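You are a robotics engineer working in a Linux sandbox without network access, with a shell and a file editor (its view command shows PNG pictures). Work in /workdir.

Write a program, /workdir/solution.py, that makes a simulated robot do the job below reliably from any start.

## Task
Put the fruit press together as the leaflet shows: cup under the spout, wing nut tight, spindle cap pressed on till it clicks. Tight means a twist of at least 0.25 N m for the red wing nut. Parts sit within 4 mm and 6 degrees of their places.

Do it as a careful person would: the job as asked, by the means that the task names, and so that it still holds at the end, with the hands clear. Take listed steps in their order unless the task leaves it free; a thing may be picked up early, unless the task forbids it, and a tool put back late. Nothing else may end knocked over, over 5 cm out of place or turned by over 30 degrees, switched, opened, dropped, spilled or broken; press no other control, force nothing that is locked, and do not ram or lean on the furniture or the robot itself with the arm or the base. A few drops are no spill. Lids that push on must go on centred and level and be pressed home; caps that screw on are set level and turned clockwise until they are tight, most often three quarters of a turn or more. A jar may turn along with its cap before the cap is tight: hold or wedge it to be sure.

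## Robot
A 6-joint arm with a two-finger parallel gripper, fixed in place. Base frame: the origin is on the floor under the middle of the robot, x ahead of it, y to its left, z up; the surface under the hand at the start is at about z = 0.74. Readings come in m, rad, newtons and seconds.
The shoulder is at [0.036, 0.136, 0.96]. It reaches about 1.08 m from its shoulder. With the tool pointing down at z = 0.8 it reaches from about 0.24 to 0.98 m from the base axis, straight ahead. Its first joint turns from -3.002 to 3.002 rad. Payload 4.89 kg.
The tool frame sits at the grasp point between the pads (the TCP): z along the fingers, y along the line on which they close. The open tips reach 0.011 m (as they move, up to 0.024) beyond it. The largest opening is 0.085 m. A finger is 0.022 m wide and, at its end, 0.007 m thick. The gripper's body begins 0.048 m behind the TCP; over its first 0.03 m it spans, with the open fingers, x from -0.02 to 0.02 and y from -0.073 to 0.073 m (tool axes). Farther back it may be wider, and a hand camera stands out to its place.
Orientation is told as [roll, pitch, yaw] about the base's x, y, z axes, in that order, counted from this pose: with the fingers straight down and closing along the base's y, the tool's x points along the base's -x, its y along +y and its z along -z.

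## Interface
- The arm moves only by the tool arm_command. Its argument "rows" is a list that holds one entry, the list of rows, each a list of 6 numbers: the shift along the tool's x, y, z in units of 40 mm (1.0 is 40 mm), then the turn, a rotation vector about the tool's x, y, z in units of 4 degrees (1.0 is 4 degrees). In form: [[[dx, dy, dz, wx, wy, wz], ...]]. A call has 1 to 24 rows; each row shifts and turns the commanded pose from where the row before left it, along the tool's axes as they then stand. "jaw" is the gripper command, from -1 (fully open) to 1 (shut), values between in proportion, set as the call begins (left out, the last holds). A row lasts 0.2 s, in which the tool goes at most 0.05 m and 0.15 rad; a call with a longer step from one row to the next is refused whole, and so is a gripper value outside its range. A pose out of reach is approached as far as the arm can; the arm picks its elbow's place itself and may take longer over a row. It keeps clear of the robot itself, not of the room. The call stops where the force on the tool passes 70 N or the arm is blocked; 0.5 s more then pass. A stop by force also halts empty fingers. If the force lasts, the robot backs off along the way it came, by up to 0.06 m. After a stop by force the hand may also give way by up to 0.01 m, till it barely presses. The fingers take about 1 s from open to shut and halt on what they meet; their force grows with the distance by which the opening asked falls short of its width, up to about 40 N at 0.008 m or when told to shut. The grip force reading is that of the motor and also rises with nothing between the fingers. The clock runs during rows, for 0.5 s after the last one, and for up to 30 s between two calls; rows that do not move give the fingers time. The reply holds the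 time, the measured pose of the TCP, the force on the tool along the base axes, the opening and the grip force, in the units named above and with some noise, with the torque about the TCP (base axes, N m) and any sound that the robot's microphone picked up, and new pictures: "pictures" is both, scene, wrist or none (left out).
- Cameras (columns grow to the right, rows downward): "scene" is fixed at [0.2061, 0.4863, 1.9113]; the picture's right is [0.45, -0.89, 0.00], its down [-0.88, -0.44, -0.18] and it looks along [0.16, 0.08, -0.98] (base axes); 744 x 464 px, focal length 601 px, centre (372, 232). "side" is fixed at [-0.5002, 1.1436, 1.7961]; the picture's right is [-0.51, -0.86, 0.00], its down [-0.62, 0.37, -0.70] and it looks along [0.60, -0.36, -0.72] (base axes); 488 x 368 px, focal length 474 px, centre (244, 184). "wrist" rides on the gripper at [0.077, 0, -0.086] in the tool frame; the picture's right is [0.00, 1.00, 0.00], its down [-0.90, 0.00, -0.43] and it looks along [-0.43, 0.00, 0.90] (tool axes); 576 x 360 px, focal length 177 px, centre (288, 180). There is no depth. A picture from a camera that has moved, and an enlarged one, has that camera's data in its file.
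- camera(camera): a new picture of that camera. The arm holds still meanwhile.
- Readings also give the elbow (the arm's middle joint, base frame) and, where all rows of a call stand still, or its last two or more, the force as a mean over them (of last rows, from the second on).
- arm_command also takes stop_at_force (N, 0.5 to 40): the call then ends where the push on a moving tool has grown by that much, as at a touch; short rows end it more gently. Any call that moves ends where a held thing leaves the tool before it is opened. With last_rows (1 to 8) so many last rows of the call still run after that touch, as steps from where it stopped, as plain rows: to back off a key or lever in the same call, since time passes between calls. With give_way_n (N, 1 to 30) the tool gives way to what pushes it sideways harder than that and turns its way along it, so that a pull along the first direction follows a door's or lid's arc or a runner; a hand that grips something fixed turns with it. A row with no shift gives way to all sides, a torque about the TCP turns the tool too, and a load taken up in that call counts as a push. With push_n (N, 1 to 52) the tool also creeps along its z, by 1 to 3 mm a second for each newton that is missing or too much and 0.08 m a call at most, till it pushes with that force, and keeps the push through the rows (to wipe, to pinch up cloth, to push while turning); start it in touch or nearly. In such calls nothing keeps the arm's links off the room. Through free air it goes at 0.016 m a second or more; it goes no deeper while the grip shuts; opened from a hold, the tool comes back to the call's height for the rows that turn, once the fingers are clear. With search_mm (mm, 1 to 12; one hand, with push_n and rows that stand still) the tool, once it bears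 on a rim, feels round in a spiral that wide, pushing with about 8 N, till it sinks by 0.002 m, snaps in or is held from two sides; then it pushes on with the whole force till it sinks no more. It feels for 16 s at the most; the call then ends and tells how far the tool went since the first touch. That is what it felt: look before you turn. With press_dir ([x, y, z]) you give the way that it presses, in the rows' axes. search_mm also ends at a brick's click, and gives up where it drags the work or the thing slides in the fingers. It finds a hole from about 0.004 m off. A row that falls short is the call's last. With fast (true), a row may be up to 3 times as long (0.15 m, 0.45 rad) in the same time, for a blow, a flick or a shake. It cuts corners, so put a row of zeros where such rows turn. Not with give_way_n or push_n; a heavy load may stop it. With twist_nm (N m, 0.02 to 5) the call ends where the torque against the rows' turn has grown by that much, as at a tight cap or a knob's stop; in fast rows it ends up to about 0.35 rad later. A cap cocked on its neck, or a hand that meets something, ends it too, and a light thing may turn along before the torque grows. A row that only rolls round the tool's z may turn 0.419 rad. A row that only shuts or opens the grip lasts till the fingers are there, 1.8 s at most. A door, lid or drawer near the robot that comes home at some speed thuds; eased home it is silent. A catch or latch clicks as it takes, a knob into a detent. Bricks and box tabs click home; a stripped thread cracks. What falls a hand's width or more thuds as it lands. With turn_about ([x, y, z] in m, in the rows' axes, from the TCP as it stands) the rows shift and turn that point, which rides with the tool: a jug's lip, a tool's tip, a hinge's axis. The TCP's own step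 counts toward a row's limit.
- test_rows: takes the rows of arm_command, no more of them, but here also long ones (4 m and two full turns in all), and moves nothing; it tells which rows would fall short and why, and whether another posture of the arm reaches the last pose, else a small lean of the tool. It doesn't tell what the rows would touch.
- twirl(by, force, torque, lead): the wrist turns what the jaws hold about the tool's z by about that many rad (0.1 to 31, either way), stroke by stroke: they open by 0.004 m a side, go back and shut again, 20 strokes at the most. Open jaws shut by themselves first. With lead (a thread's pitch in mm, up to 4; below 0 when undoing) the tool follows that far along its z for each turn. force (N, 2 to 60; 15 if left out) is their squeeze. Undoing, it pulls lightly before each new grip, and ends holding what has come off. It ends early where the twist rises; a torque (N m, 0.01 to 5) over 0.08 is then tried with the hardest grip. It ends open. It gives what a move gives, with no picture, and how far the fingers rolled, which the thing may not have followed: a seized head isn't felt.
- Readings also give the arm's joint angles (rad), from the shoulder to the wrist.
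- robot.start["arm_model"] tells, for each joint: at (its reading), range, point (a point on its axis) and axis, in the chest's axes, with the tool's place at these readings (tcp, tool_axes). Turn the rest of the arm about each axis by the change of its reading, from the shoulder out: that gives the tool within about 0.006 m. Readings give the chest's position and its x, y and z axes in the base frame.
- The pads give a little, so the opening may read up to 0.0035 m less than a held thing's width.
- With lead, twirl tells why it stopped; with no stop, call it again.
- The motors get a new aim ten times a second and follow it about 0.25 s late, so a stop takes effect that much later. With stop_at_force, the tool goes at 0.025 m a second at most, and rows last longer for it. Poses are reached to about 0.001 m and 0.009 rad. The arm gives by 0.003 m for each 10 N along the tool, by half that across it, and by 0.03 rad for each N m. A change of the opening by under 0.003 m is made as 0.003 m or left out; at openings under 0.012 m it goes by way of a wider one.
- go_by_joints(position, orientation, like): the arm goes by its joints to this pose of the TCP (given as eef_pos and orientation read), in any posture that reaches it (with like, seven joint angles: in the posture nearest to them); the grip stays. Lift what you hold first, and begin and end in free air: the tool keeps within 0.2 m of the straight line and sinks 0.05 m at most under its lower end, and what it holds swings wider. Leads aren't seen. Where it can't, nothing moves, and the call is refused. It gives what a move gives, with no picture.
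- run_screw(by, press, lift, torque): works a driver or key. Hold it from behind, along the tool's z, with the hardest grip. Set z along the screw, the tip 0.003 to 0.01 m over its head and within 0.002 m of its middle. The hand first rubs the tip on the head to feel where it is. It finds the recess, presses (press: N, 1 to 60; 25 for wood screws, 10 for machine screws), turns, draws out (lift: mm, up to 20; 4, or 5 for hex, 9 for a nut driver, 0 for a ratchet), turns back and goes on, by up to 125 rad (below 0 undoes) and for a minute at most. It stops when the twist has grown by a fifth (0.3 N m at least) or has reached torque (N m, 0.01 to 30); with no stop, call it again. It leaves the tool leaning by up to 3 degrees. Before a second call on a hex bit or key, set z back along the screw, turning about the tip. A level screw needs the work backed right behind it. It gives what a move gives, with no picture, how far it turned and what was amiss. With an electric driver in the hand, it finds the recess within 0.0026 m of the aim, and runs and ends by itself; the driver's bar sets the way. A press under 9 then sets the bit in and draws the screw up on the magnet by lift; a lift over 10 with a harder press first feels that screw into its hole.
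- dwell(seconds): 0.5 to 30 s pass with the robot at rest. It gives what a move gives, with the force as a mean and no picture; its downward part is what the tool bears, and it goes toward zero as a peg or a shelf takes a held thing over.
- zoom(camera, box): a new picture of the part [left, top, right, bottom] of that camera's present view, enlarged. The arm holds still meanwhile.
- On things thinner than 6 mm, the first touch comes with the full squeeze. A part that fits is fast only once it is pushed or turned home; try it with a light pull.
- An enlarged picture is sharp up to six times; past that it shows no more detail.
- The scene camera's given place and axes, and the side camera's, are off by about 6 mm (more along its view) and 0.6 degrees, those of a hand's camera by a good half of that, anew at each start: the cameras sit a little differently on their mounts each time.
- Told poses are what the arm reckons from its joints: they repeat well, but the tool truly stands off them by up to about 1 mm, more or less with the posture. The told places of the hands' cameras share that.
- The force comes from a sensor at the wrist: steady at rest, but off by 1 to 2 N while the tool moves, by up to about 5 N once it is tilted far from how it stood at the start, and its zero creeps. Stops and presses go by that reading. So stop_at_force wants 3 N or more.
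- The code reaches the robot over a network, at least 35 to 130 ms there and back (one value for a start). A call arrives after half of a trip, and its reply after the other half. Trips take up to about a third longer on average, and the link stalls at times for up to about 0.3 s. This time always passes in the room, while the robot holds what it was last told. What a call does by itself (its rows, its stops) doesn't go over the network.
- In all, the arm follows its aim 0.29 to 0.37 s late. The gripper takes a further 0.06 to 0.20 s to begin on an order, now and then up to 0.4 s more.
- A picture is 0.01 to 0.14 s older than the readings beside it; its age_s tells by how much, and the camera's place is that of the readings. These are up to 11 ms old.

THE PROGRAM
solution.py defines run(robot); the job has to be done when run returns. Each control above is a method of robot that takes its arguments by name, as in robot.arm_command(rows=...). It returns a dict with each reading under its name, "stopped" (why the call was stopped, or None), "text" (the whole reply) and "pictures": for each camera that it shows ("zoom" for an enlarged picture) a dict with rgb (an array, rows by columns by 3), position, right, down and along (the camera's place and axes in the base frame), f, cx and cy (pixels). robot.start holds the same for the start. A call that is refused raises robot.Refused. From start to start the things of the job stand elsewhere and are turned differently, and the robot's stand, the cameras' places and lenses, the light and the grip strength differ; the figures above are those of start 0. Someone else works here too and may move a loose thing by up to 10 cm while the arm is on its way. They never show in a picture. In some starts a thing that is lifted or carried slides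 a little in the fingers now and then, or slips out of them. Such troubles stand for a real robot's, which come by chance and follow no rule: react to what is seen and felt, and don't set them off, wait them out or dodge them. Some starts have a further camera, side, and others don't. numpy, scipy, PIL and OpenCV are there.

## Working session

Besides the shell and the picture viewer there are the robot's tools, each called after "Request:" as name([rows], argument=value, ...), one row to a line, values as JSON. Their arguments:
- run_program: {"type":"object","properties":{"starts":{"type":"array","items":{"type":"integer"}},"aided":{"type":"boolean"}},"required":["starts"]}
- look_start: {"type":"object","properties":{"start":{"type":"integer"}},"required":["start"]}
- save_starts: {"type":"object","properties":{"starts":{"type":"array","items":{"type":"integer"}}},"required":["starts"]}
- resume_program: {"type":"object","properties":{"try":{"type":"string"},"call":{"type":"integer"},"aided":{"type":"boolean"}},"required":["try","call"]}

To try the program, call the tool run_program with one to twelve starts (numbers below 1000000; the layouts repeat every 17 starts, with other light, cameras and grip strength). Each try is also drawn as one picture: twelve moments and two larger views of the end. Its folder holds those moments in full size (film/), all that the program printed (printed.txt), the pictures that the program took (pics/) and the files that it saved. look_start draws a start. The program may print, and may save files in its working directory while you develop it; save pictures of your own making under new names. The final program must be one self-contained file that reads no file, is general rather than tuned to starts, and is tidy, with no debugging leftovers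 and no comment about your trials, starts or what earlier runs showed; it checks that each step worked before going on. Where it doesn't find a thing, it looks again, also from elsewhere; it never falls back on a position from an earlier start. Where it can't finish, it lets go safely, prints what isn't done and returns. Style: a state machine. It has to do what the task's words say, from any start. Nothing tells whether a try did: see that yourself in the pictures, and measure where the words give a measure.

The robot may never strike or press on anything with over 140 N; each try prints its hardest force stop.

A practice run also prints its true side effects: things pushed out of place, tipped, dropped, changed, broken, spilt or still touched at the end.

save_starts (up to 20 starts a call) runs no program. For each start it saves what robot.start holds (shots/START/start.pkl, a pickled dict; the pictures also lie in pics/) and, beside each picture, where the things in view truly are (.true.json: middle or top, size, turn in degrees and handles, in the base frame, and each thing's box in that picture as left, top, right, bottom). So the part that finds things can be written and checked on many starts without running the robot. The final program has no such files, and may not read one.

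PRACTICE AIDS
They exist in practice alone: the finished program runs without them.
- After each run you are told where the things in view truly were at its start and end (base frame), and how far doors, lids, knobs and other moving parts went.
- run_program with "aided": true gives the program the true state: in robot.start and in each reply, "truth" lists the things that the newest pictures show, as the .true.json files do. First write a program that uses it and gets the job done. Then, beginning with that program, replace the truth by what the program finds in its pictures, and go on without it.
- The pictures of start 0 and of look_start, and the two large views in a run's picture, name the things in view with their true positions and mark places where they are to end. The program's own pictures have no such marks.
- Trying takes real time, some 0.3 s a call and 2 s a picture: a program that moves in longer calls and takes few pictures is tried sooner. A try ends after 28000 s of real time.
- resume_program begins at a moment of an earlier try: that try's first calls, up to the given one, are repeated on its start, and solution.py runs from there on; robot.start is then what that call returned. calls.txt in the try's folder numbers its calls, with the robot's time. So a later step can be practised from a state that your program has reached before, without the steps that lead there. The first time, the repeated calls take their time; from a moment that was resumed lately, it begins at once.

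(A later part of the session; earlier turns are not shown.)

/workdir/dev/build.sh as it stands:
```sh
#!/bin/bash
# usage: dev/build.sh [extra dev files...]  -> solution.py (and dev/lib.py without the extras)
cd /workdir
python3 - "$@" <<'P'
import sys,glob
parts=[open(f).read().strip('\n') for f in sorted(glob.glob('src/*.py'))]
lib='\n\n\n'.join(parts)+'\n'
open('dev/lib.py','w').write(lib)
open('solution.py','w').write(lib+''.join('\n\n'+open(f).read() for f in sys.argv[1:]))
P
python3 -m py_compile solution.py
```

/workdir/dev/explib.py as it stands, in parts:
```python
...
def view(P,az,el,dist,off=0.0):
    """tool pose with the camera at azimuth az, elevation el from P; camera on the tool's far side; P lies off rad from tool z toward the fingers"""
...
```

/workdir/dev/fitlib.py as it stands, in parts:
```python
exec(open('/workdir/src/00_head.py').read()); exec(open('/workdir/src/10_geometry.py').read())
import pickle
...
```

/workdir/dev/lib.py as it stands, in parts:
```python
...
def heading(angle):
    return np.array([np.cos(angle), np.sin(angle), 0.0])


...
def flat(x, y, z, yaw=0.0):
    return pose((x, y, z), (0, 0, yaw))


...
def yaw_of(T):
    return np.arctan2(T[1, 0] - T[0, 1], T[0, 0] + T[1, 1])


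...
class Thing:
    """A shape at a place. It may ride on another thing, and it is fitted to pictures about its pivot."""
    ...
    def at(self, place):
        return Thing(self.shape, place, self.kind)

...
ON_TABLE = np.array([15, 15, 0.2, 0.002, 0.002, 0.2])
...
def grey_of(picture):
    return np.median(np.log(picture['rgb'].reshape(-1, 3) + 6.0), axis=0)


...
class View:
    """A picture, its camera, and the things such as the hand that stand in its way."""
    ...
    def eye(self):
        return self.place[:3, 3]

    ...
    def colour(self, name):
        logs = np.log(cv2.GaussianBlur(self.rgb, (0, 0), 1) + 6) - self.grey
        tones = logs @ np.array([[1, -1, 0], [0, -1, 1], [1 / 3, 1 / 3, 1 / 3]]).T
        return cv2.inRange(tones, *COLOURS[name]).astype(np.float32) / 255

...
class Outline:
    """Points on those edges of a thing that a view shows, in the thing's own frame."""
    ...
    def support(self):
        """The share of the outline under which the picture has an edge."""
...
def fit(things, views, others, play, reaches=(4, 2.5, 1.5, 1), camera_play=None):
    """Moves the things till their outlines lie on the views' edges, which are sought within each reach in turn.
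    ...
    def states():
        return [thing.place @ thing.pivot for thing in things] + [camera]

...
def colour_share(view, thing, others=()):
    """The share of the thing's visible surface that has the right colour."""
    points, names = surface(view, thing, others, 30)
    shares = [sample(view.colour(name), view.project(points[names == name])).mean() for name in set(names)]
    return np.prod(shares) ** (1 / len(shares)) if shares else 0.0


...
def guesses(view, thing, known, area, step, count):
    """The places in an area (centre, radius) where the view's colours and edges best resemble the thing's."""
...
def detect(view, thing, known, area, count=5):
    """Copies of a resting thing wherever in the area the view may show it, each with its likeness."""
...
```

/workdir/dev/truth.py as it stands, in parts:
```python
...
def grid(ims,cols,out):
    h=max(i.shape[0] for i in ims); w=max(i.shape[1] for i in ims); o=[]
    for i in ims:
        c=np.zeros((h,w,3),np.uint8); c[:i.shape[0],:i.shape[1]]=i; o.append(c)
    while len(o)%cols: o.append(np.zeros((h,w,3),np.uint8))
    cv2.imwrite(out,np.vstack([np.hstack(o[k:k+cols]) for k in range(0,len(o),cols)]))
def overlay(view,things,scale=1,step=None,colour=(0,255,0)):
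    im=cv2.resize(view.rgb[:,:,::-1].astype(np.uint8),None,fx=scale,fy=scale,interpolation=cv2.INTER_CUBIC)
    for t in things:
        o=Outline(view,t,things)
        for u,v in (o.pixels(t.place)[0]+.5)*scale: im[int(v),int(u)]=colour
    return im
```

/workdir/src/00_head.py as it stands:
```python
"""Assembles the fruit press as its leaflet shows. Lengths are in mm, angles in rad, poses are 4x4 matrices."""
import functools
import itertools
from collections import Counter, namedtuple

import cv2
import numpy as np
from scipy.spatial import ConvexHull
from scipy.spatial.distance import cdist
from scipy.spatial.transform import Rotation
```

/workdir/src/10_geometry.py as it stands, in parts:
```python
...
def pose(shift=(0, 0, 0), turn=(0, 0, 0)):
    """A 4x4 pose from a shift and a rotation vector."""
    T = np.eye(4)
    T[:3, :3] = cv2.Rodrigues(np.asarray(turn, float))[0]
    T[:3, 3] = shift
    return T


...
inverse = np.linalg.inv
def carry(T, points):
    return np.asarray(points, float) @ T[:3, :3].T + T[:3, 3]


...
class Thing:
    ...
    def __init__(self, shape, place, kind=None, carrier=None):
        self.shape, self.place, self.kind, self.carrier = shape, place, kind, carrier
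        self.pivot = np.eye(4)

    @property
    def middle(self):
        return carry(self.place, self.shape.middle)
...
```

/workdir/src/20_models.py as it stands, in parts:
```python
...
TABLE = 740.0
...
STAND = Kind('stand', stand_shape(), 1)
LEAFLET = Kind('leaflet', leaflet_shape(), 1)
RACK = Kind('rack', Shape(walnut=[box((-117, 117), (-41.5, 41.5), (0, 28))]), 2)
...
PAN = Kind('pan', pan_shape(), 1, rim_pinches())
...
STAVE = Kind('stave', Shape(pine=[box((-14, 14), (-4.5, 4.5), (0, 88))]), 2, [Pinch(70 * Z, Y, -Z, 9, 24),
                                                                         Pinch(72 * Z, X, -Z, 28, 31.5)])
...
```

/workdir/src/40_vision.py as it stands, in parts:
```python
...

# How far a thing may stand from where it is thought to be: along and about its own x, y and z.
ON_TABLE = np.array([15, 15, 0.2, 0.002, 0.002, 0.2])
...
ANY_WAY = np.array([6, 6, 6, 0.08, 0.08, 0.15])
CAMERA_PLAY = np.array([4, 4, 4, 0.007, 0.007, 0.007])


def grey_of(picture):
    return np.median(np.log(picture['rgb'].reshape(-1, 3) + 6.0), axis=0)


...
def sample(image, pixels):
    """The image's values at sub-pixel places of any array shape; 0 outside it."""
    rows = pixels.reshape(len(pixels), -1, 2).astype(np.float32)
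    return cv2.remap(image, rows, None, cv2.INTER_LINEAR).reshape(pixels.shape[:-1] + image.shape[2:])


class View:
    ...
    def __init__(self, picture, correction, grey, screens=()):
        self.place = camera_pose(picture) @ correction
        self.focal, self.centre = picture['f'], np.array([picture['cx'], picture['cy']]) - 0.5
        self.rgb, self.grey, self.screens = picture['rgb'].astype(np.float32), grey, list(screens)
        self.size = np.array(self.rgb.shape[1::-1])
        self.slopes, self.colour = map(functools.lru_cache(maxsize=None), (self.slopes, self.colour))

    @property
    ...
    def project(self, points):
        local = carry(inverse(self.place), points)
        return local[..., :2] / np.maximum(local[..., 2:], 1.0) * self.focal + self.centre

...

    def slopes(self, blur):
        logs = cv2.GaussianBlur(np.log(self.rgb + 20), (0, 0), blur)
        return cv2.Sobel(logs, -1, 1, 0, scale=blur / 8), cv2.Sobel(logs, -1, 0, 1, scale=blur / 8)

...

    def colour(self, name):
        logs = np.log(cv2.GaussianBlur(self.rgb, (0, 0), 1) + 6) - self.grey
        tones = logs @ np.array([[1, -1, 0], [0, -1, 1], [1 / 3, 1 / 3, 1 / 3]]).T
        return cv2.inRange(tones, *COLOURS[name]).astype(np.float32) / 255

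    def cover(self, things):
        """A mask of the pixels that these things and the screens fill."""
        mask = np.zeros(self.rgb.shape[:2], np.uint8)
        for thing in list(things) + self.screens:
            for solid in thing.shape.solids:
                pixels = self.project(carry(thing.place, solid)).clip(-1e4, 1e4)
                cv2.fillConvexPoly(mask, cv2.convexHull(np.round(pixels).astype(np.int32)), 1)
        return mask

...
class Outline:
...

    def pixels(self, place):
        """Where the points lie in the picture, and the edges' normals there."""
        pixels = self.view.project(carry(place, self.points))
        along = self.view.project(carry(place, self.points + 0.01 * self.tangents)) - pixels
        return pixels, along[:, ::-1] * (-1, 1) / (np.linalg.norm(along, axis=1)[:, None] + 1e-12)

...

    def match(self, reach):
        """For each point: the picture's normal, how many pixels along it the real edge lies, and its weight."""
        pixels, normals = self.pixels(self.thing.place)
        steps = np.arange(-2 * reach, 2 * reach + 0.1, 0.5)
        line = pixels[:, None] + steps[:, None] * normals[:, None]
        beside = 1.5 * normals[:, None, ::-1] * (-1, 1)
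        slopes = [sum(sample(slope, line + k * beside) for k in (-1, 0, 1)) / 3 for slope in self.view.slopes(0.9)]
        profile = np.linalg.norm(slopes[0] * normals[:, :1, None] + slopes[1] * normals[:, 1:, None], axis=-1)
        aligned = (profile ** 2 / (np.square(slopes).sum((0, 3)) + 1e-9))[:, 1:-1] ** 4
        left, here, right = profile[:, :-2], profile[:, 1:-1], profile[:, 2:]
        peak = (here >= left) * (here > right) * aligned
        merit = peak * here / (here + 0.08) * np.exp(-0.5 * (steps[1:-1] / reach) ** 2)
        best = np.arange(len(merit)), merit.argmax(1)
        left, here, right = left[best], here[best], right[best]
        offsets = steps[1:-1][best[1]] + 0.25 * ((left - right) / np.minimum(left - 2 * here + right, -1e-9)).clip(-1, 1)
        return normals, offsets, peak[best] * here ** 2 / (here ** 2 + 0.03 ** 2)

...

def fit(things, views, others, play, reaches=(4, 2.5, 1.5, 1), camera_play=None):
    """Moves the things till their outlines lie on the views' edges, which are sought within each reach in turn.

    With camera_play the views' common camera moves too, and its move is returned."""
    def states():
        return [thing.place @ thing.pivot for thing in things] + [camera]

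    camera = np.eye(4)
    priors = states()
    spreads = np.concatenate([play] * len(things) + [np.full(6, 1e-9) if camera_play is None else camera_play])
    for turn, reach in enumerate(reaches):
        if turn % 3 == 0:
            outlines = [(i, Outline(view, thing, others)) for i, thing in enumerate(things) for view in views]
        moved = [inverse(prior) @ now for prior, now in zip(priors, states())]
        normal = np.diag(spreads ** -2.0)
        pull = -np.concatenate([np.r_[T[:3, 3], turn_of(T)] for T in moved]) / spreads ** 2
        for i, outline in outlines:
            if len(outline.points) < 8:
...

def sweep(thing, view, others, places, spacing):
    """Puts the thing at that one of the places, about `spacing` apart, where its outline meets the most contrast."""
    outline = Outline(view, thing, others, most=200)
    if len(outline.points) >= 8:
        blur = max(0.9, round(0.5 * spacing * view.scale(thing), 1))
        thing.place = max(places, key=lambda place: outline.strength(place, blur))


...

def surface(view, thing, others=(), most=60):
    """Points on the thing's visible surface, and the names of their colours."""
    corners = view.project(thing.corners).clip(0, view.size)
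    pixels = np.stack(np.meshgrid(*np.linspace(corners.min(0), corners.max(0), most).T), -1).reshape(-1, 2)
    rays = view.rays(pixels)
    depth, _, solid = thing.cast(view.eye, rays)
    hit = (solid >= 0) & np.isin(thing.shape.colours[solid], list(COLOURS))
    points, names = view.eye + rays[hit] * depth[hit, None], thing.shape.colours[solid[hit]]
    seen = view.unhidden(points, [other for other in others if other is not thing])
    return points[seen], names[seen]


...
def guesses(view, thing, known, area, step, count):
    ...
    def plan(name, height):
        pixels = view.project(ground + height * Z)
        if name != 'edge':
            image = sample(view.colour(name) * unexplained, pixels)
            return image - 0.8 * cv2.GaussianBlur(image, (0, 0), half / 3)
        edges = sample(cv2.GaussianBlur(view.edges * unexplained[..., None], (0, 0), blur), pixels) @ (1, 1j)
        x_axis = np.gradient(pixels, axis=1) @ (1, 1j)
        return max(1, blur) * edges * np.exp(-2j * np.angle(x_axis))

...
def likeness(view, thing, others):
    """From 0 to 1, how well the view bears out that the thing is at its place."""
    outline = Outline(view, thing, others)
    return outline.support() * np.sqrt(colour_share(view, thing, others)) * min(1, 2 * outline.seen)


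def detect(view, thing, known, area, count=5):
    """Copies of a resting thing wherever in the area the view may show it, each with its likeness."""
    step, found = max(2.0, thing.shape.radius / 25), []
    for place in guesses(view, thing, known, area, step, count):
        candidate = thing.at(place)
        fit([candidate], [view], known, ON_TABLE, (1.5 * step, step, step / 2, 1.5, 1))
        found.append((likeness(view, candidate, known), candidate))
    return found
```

View /workdir/pics/m1.png

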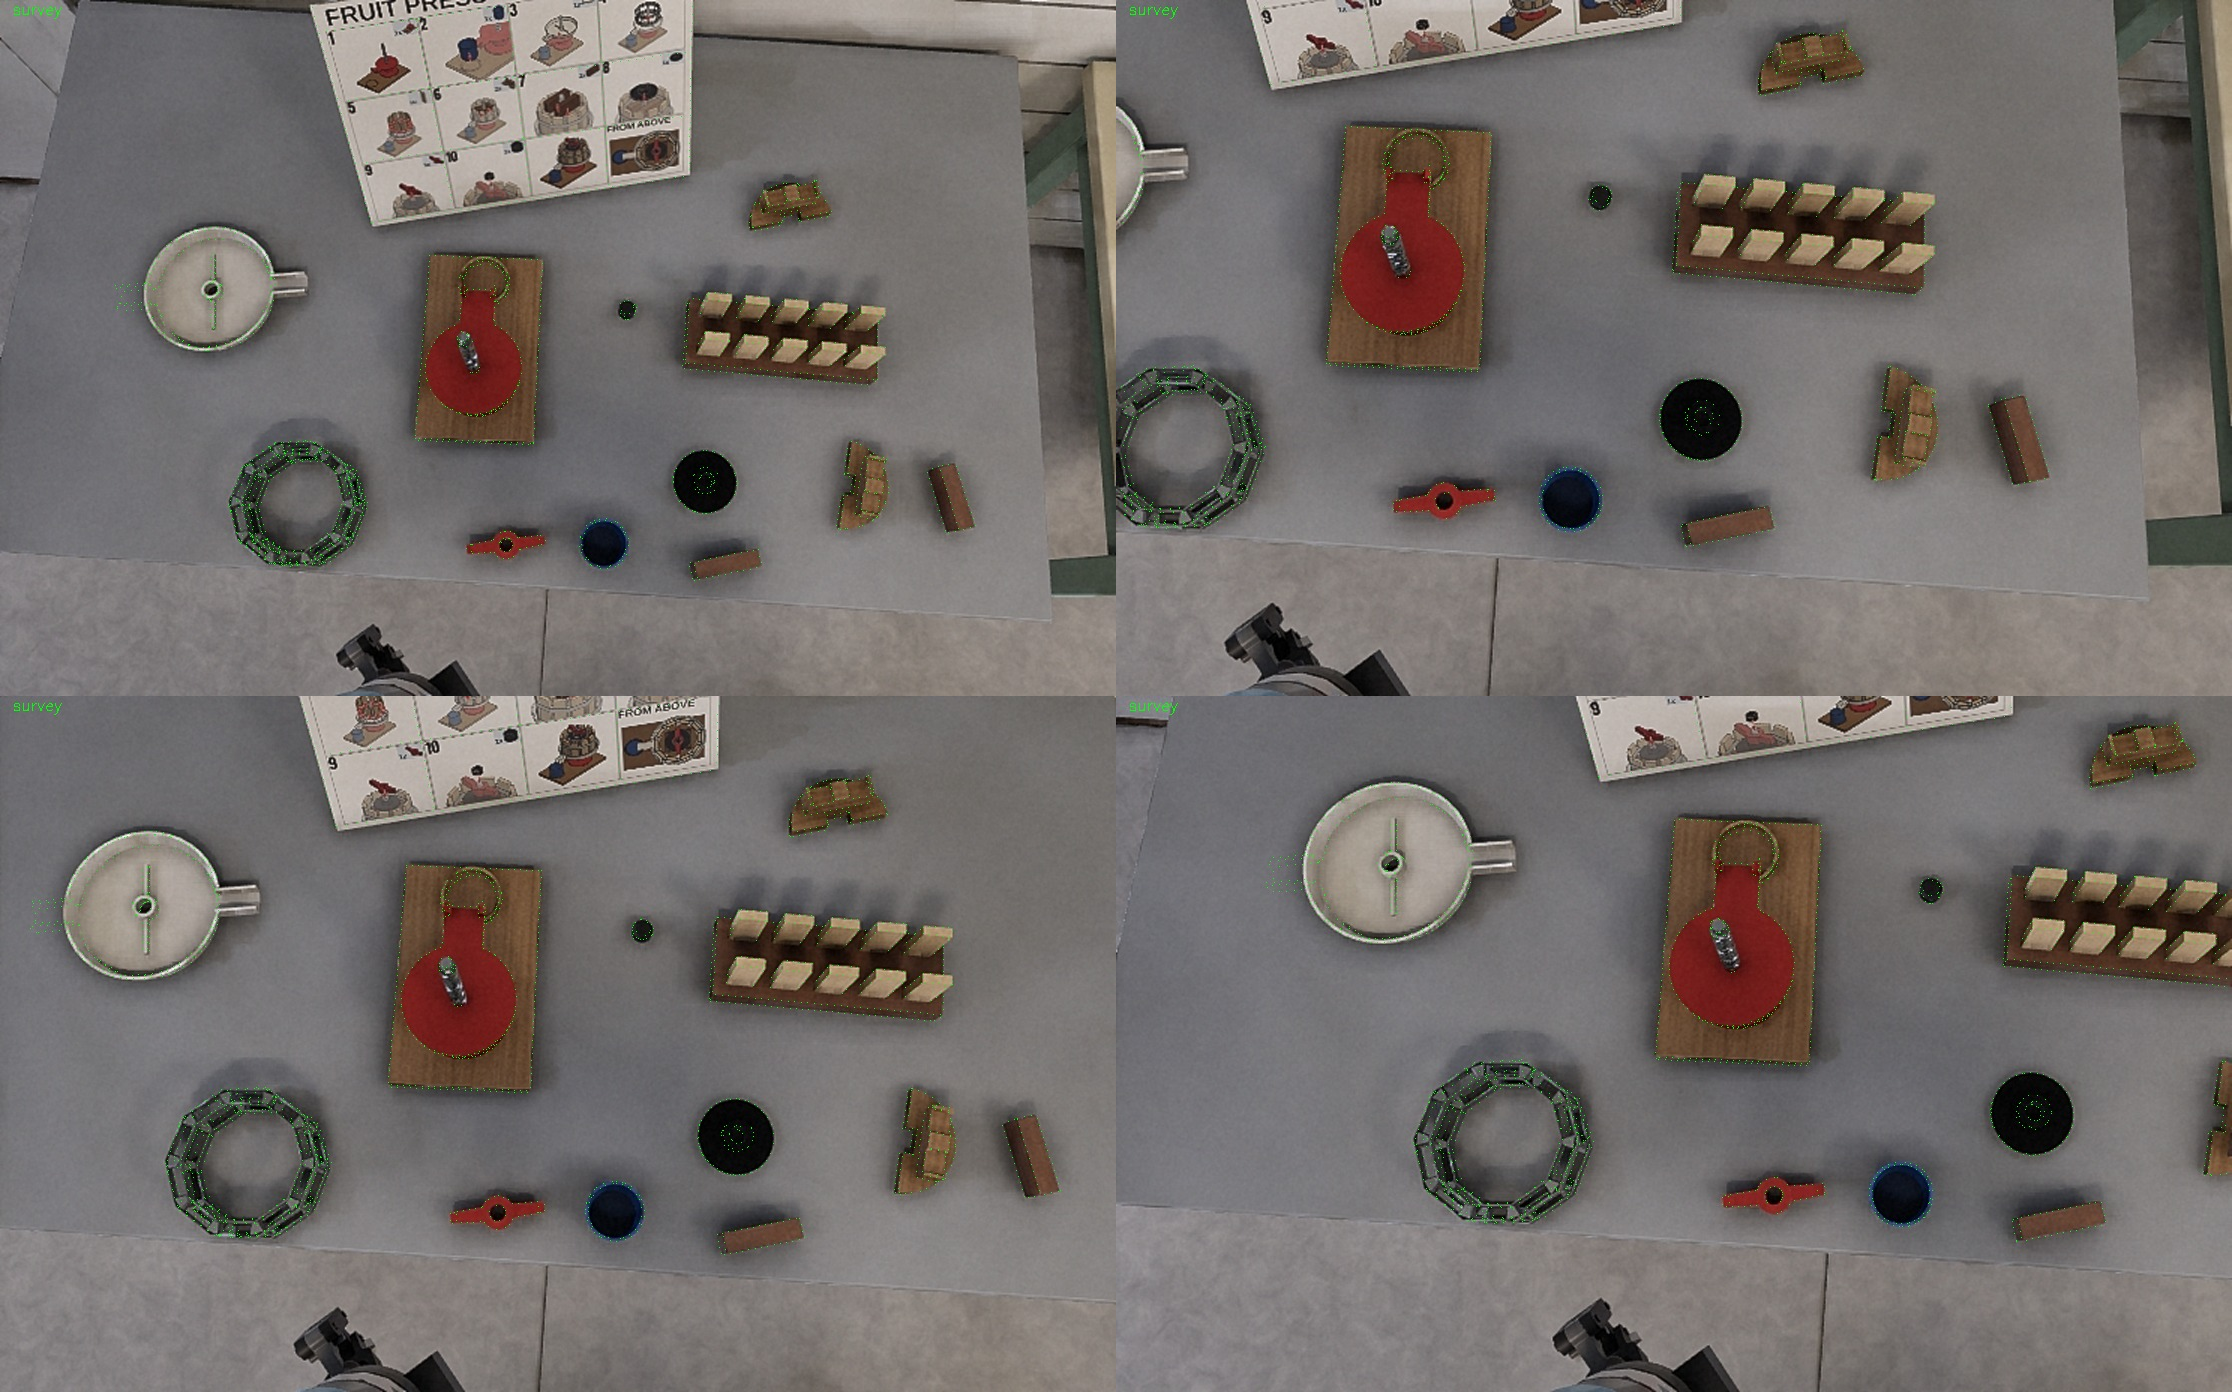

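```bash
cd /workdir && cat runs/008_start13/pics/004_zoom.json; echo; ls runs/008_start13/pics; cat >> dev/truth.py <<'E'
import glob,os
def rundir(r):
    return glob.glob(f'/workdir/runs/{r}*')[0] if not os.path.isdir(str(r)) else r
def pic(r,call,name='*'):
    f=glob.glob(f'{rundir(r)}/pics/{call:03d}_{name}.png')[0]
    d=json.load(open(f[:-4]+'.json')); d['rgb']=cv2.imread(f)[:,:,::-1].copy(); return d
def state(r,call):
    S=pickle.load(open(rundir(r)+'/states.pkl','rb')); k=max(c for c in S if c<=call); return S[k]
def world(d):
    K={k.name:k for k in globals().values() if isinstance(k,Kind)}
    T=[Thing(K[n].shape,p,K[n]) for n,p,c,_ in d['things']]
    for t,(_,_,c,_) in zip(T,d['things']): t.carrier=None if c is None else T[c]
    return T
E
cat > dev/d3.py <<'E'
from truth import *
p=pic('008',5); v=View(p,np.eye(4),grey_of(pic('008',0,'scene')))
m=Thing(PAN.shape,flat(0,0,TABLE),PAN)
for mark,t in detect(v,m,[],(np.array([237,953,0]),200),6):
    o=Outline(v,t); print(round(mark,2),t.place[:2,3],np.degrees(yaw_of(t.place)),o.support(),colour_share(v,t))
t=m.at(flat(237,953,TABLE,np.radians(-36))); fit([t],[v],[],ON_TABLE,(3,2,1)); o=Outline(v,t); print(t.place[:2,3],np.degrees(yaw_of(t.place)),o.support(),colour_share(v,t))
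im=overlay(v,[t],4)[150*4-100:350*4-300,0:900]
c=cv2.resize((v.colour('white')*255).astype(np.uint8),None,fx=4,fy=4)[150*4-100:350*4-300,0:900]
im=overlay(v,[t],4)[250:900,0:900]; c=cv2.resize((v.colour('white')*255).astype(np.uint8),None,fx=4,fy=4)[250:900,0:900]
grid([im,np.dstack([c]*3)],2,'/workdir/pics/m1.png')
E
cd dev; python3 d3.py
```

```text
{"position": [0.3164, 0.3764, 1.9022], "right": [0.7557, -0.6549, 0.0], "down": [-0.6326, -0.7301, -0.2584], "along": [0.1693, 0.1953, -0.966], "f": 823.3, "cx": 263.5, "cy": 164.3, "age_s": 0.034}
000_scene.json
000_scene.png
000_side.json
000_side.png
000_wrist.json
000_wrist.png
003_scene.json
003_scene.png
004_zoom.json
004_zoom.png
005_zoom.json
005_zoom.png
006_zoom.json
006_zoom.png
011_zoom.json
011_zoom.png
015_zoom.json
015_zoom.png
019_zoom.json
019_zoom.png
022_zoom.json
022_zoom.png
028_zoom.json
028_zoom.png
0.58 [236.91 952.86] -35.81411490720609 0.603040080694693 0.9140342
0.46 [236.44 953.49] 144.25715647145293 0.4891769433096243 0.88125557
0.42 [236.74 953.24] 61.61326447299992 0.4425143896083992 0.88642615
0.4 [236.67 953.33] -153.7581846868923 0.429766950839391 0.8748827
0.39 [236.66 953.48] -99.06695256204353 0.4165568573623068 0.88381934
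0.09 [281.7  797.97] -89.8661608506186 0.11058000457376439 0.7129257
[236.68 953.12] -35.97458138024732 0.5936771884059204 0.91501254
```

View /workdir/pics/m1.png

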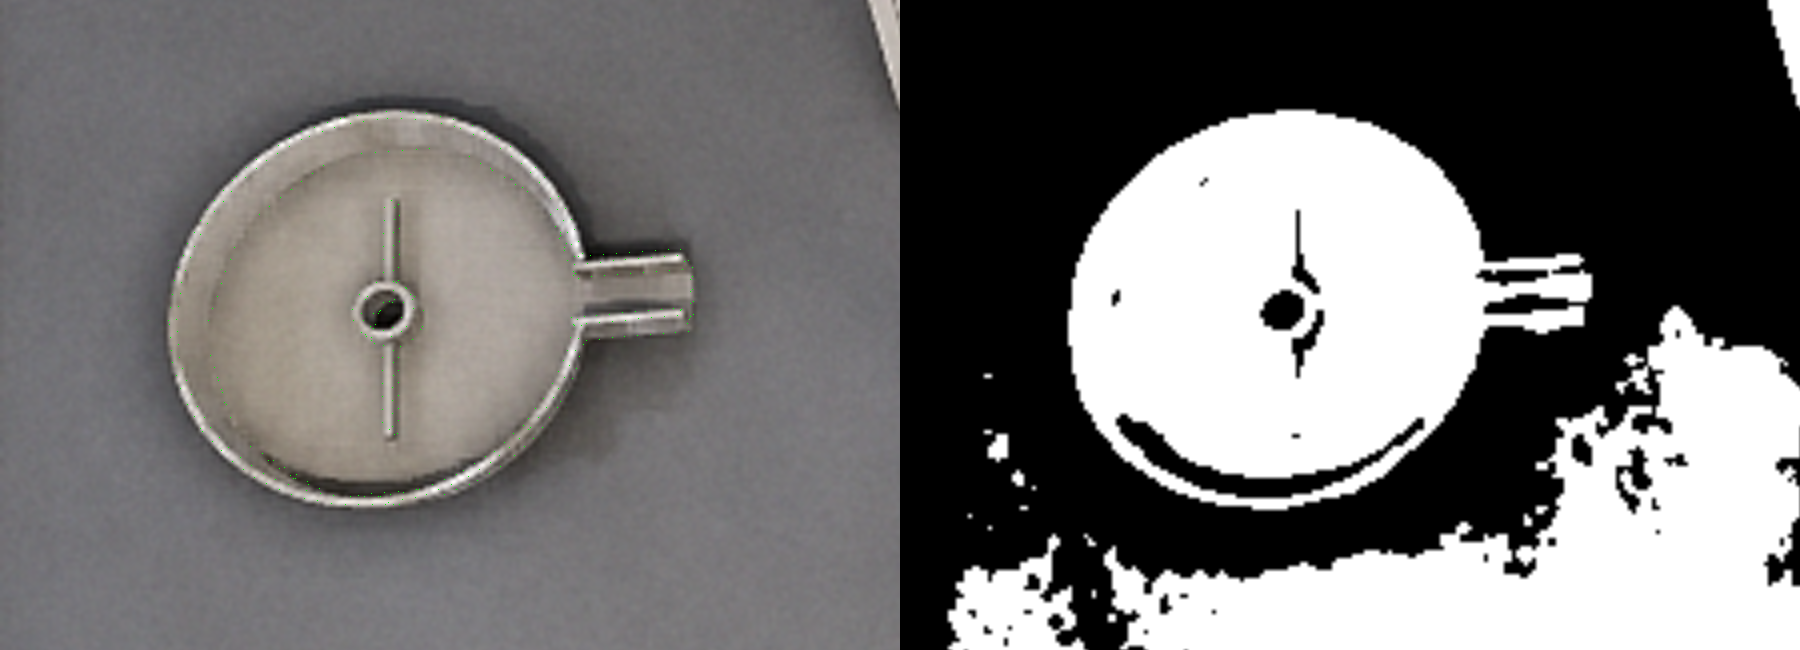

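```bash
cd /workdir/dev && cat > d3.py <<'E'
from truth import *
d=state('008',6); W=world(d); known=[t for t in W if t.kind in (STAND,RACK,STAVE,LEAFLET)]
for call,side in ((5,0),(6,.42)):
    p=pic('008',call); v=View(p,np.eye(4),grey_of(pic('008',0,'scene')))
    m=Thing(PAN.shape,flat(0,0,TABLE),PAN)
    c=760*heading(d['bearing']+side); print(c)
    for g in guesses(v,m,known,(c,340),PAN.shape.radius/25,5): print('   g',g[:2,3],np.degrees(yaw_of(g)))
    for mark,t in detect(v,m,known,(c,340),5):
        o=Outline(v,t); print(round(mark,2),t.place[:2,3],np.degrees(yaw_of(t.place)),o.support(),colour_share(v,t))
E
python3 d3.py
```

```text
[492.43 578.89   0.  ]
   g [230.95 412.66] 0.0
   g [230.1  418.99] 81.0
   g [196.46 479.53] -90.00000000000001
   g [231.47 418.17] 144.0
   g [193.51 484.06] 162.0
0.12 [231.7  414.56] -0.6048264541127101 0.12546566934686068 0.8586808
0.14 [231.37 418.55] 80.99210325851489 0.14929812689922278 0.85576886
0.13 [195.34 480.09] -89.351962097245 0.13796261915744631 0.8693233
0.14 [231.63 417.42] 144.92378010612757 0.15115018647597808 0.86356837
0.13 [193.96 483.39] 161.50111975212073 0.14206309005193055 0.88617224
[213.58 729.37   0.  ]
   g [239.39 954.96] -36.000000000000014
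   g [236.43 953.82] 144.0
   g [237.75 952.35] 63.0
   g [237.92 952.52] -153.0
   g [236.7  954.14] -99.00000000000001
0.45 [238.45 955.14] -35.97527579774071 0.47863007376259453 0.89577496
0.48 [236.75 953.17] 144.26352770324831 0.5112716659647173 0.87451
0.42 [236.87 952.95] 62.3883875317349 0.4535550823236543 0.8722256
0.41 [236.93 953.17] -154.33501739566375 0.4438669918579799 0.8615159
0.4 [236.9 953.3] -99.60938197228569 0.42867809109614 0.87629986
```

```bash
cd /workdir && python3 - <<'E'
p='src/10_geometry.py'; s=open(p).read()
s=s.replace("""        self.pivot = np.eye(4)

    @property
    def middle""","""        self.pivot = inverse(place) @ pose(self.middle)

    @property
    def middle""")
open(p,'w').write(s)

p='src/40_vision.py'; s=open(p).read()
a=s.index("# How far a thing may stand"); b=s.index("def grey_of")
s=s[:a]+'''# How far a thing may stand from where it is thought to be, along and about its pivot's axes, and which three of
# these six ways are searched.
Play = namedtuple('Play', 'spread ways')
ON_TABLE = Play(np.array([15, 15, 0.2, 0.002, 0.002, 0.2]), [0, 1, 5])
IN_HAND = Play(np.array([4, 1, 4, 0.03, 0.1, 0.03]), [0, 2, 4])
ANY_WAY = Play(np.array([6, 6, 6, 0.08, 0.08, 0.15]), [0, 1, 2])
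CAMERA_PLAY = np.array([4, 4, 4, 0.007, 0.007, 0.007])


'''+s[b:]
s=s.replace("""        self.slopes, self.colour = map(functools.lru_cache(maxsize=None), (self.slopes, self.colour))
""","""        self.edges, self.colour = map(functools.lru_cache(maxsize=None), (self.edges, self.colour))
        logs = cv2.GaussianBlur(np.log(self.rgb + 20), (0, 0), 0.9)
        self.slopes = cv2.Sobel(logs, -1, 1, 0, scale=0.1125), cv2.Sobel(logs, -1, 0, 1, scale=0.1125)
""")
a=s.index("    def slopes(self, blur)"); b=s.index("    def colour(self, name)")
s=s[:a]+'''    def edges(self, blur):
        """Per pixel, the edges' direction there as cosine and sine of the doubled angle, times their clearness."""
        along_x, along_y = self.slopes
        doubled = np.dstack([(along_y ** 2 - along_x ** 2).sum(2), -2 * (along_x * along_y).sum(2)])
        return cv2.GaussianBlur(doubled / (np.linalg.norm(doubled, axis=2, keepdims=True) + 0.05 ** 2), (0, 0), blur)

'''+s[b:]
s=s.replace("""            for solid in thing.shape.solids:
                pixels = self.project(carry(thing.place, solid)).clip(-1e4, 1e4)
                cv2.fillConvexPoly(mask, cv2.convexHull(np.round(pixels).astype(np.int32)), 1)
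""","""            for corners in (carry(thing.place, solid) for solid in thing.shape.solids):
                if ((corners - self.eye) @ self.place[:3, 2]).min() > 10:
                    cv2.fillConvexPoly(mask, cv2.convexHull(np.round(self.project(corners)).astype(np.int32)), 1)
""")
a=s.index("    def pixels(self, place)"); b=s.index("    def match(self, reach)")
s=s[:a]+'''    def pixels(self):
        """Where the points lie in the picture, and the edges' normals there."""
        pixels = self.view.project(carry(self.thing.place, self.points))
        along = self.view.project(carry(self.thing.place, self.points + 0.01 * self.tangents)) - pixels
        return pixels, along[:, ::-1] * (-1, 1) / (np.linalg.norm(along, axis=1)[:, None] + 1e-12)

'''+s[b:]
s=s.replace("pixels, normals = self.pixels(self.thing.place)","pixels, normals = self.pixels()").replace("self.view.slopes(0.9)]","self.view.slopes]")
s=s.replace("spreads = np.concatenate([play] * len(things)","spreads = np.concatenate([play.spread] * len(things)")
s=s.replace("reaches=(4, 2.5, 1.5, 1), camera_play","reaches=(1.5, 1, 0.7, 0.5), camera_play")
a=s.index("def sweep("); b=s.index("def surface(")
s=s[:a]+'''def settle(thing, view, others, play, span):
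    """Searches within a span, from coarse to fine, for the place at which the outline meets the most edges."""
    outline, spacing, scale = Outline(view, thing, others, most=200), span / 3, view.scale(thing)
    points = carry(inverse(thing.pivot), outline.points)
    grid = np.zeros((343, 6))
    grid[:, play.ways] = list(itertools.product(range(-3, 4), repeat=3))
    grid[:, 3:] /= max(40, np.linalg.norm(points, axis=1).max(initial=0))
    while len(points) >= 8 and spacing > max(0.4, 0.4 / scale):
        steps = spacing * grid
        moved = points @ Rotation.from_rotvec(-steps[:, 3:]).as_matrix() + steps[:, None, :3]
        edges = sample(view.edges(np.ceil(spacing * scale) / 2), view.project(carry(thing.place @ thing.pivot, moved)))
        merit = -((edges @ (1, -1j)) * (outline.pixels()[1] @ (1, 1j)) ** 2).real.mean(1)
        best = steps[np.argmax(merit - 1e-4 * np.linalg.norm(grid, axis=1))]
        thing.place = thing.place @ thing.pivot @ pose(best[:3], best[3:]) @ inverse(thing.pivot)
        spacing /= 3


'''+s[b:]
s=s.replace("edges = sample(cv2.GaussianBlur(view.edges * unexplained[..., None], (0, 0), blur), pixels) @ (1, 1j)","edges = sample(view.edges(blur) * unexplained[..., None], pixels) @ (1, 1j)")
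a=s.index("def detect(")
s=s[:a]+'''def refined(view, thing, others, play, span):
    """A copy of the thing, fitted to the view within a span of its place, with its likeness."""
    trial = copy.copy(thing)
    settle(trial, view, others, play, span)
    fit([trial], [view], others, play)
    return Sighting(likeness(view, trial, others), trial)


def detect(view, thing, known, area, count=5):
    """Sightings of a resting thing wherever in the area the view may show it."""
    step = max(2.0, thing.shape.radius / 25)
    return [refined(view, thing.at(place), known, ON_TABLE, max(1.5 * step, 0.08 * thing.shape.radius))
            for place in guesses(view, thing, known, area, step, count)]


def likeliest(sightings):
    return max(sightings, key=lambda sighting: sighting.mark)
'''
s=s.replace("CAMERA_PLAY = np.array([4, 4, 4, 0.007, 0.007, 0.007])\n","CAMERA_PLAY = np.array([4, 4, 4, 0.007, 0.007, 0.007])\n\nSighting = namedtuple('Sighting', 'mark thing')\nLIKELY = 0.3\n")
open(p,'w').write(s)
p='src/00_head.py'; s=open(p).read(); s=s.replace("import functools","import copy\nimport functools"); open(p,'w').write(s)
p='dev/truth.py'; s=open(p).read(); s=s.replace("o.pixels(t.place)","o.pixels()"); open(p,'w').write(s)
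E
dev/build.sh; cd dev; time python3 d3.py
```

```text
[492.43 578.89   0.  ]
   g [230.95 412.66] 0.0
   g [230.1  418.99] 81.0
   g [196.46 479.53] -90.00000000000001
   g [231.47 418.17] 144.0
   g [193.51 484.06] 162.0
0.14 [232.24 417.46] 3.46815396485233 0.15248809171247069 0.824566
0.14 [231.87 417.39] 78.63853268837659 0.15406003340794971 0.8472215
0.12 [193.46 476.25] -88.61438098887284 0.13488815938995483 0.8545467
0.15 [231.67 416.74] 144.72080996467528 0.1575871318815537 0.8640607
0.14 [194.54 482.46] 158.1489801645351 0.1514508423527145 0.8870491
[213.58 729.37   0.  ]
   g [239.39 954.96] -36.000000000000014
   g [236.43 953.82] 144.0
   g [237.75 952.35] 63.0
   g [237.92 952.52] -153.0
   g [236.7  954.14] -99.00000000000001
0.57 [236.69 952.99] -35.85889857621199 0.6008494124528015 0.89366615
0.46 [236.99 952.98] 142.33230181461423 0.4896890012597141 0.86818653
0.42 [236.9  953.25] 62.961701331238736 0.44477597732529267 0.876915
0.4 [237.12 953.36] -155.13780173115234 0.42931492794098436 0.860179
0.39 [236.97 953.27] -98.49399387765405 0.4224545322449399 0.87210375
real	0m5.198s
user	0m5.493s
sys	0m0.167s
```

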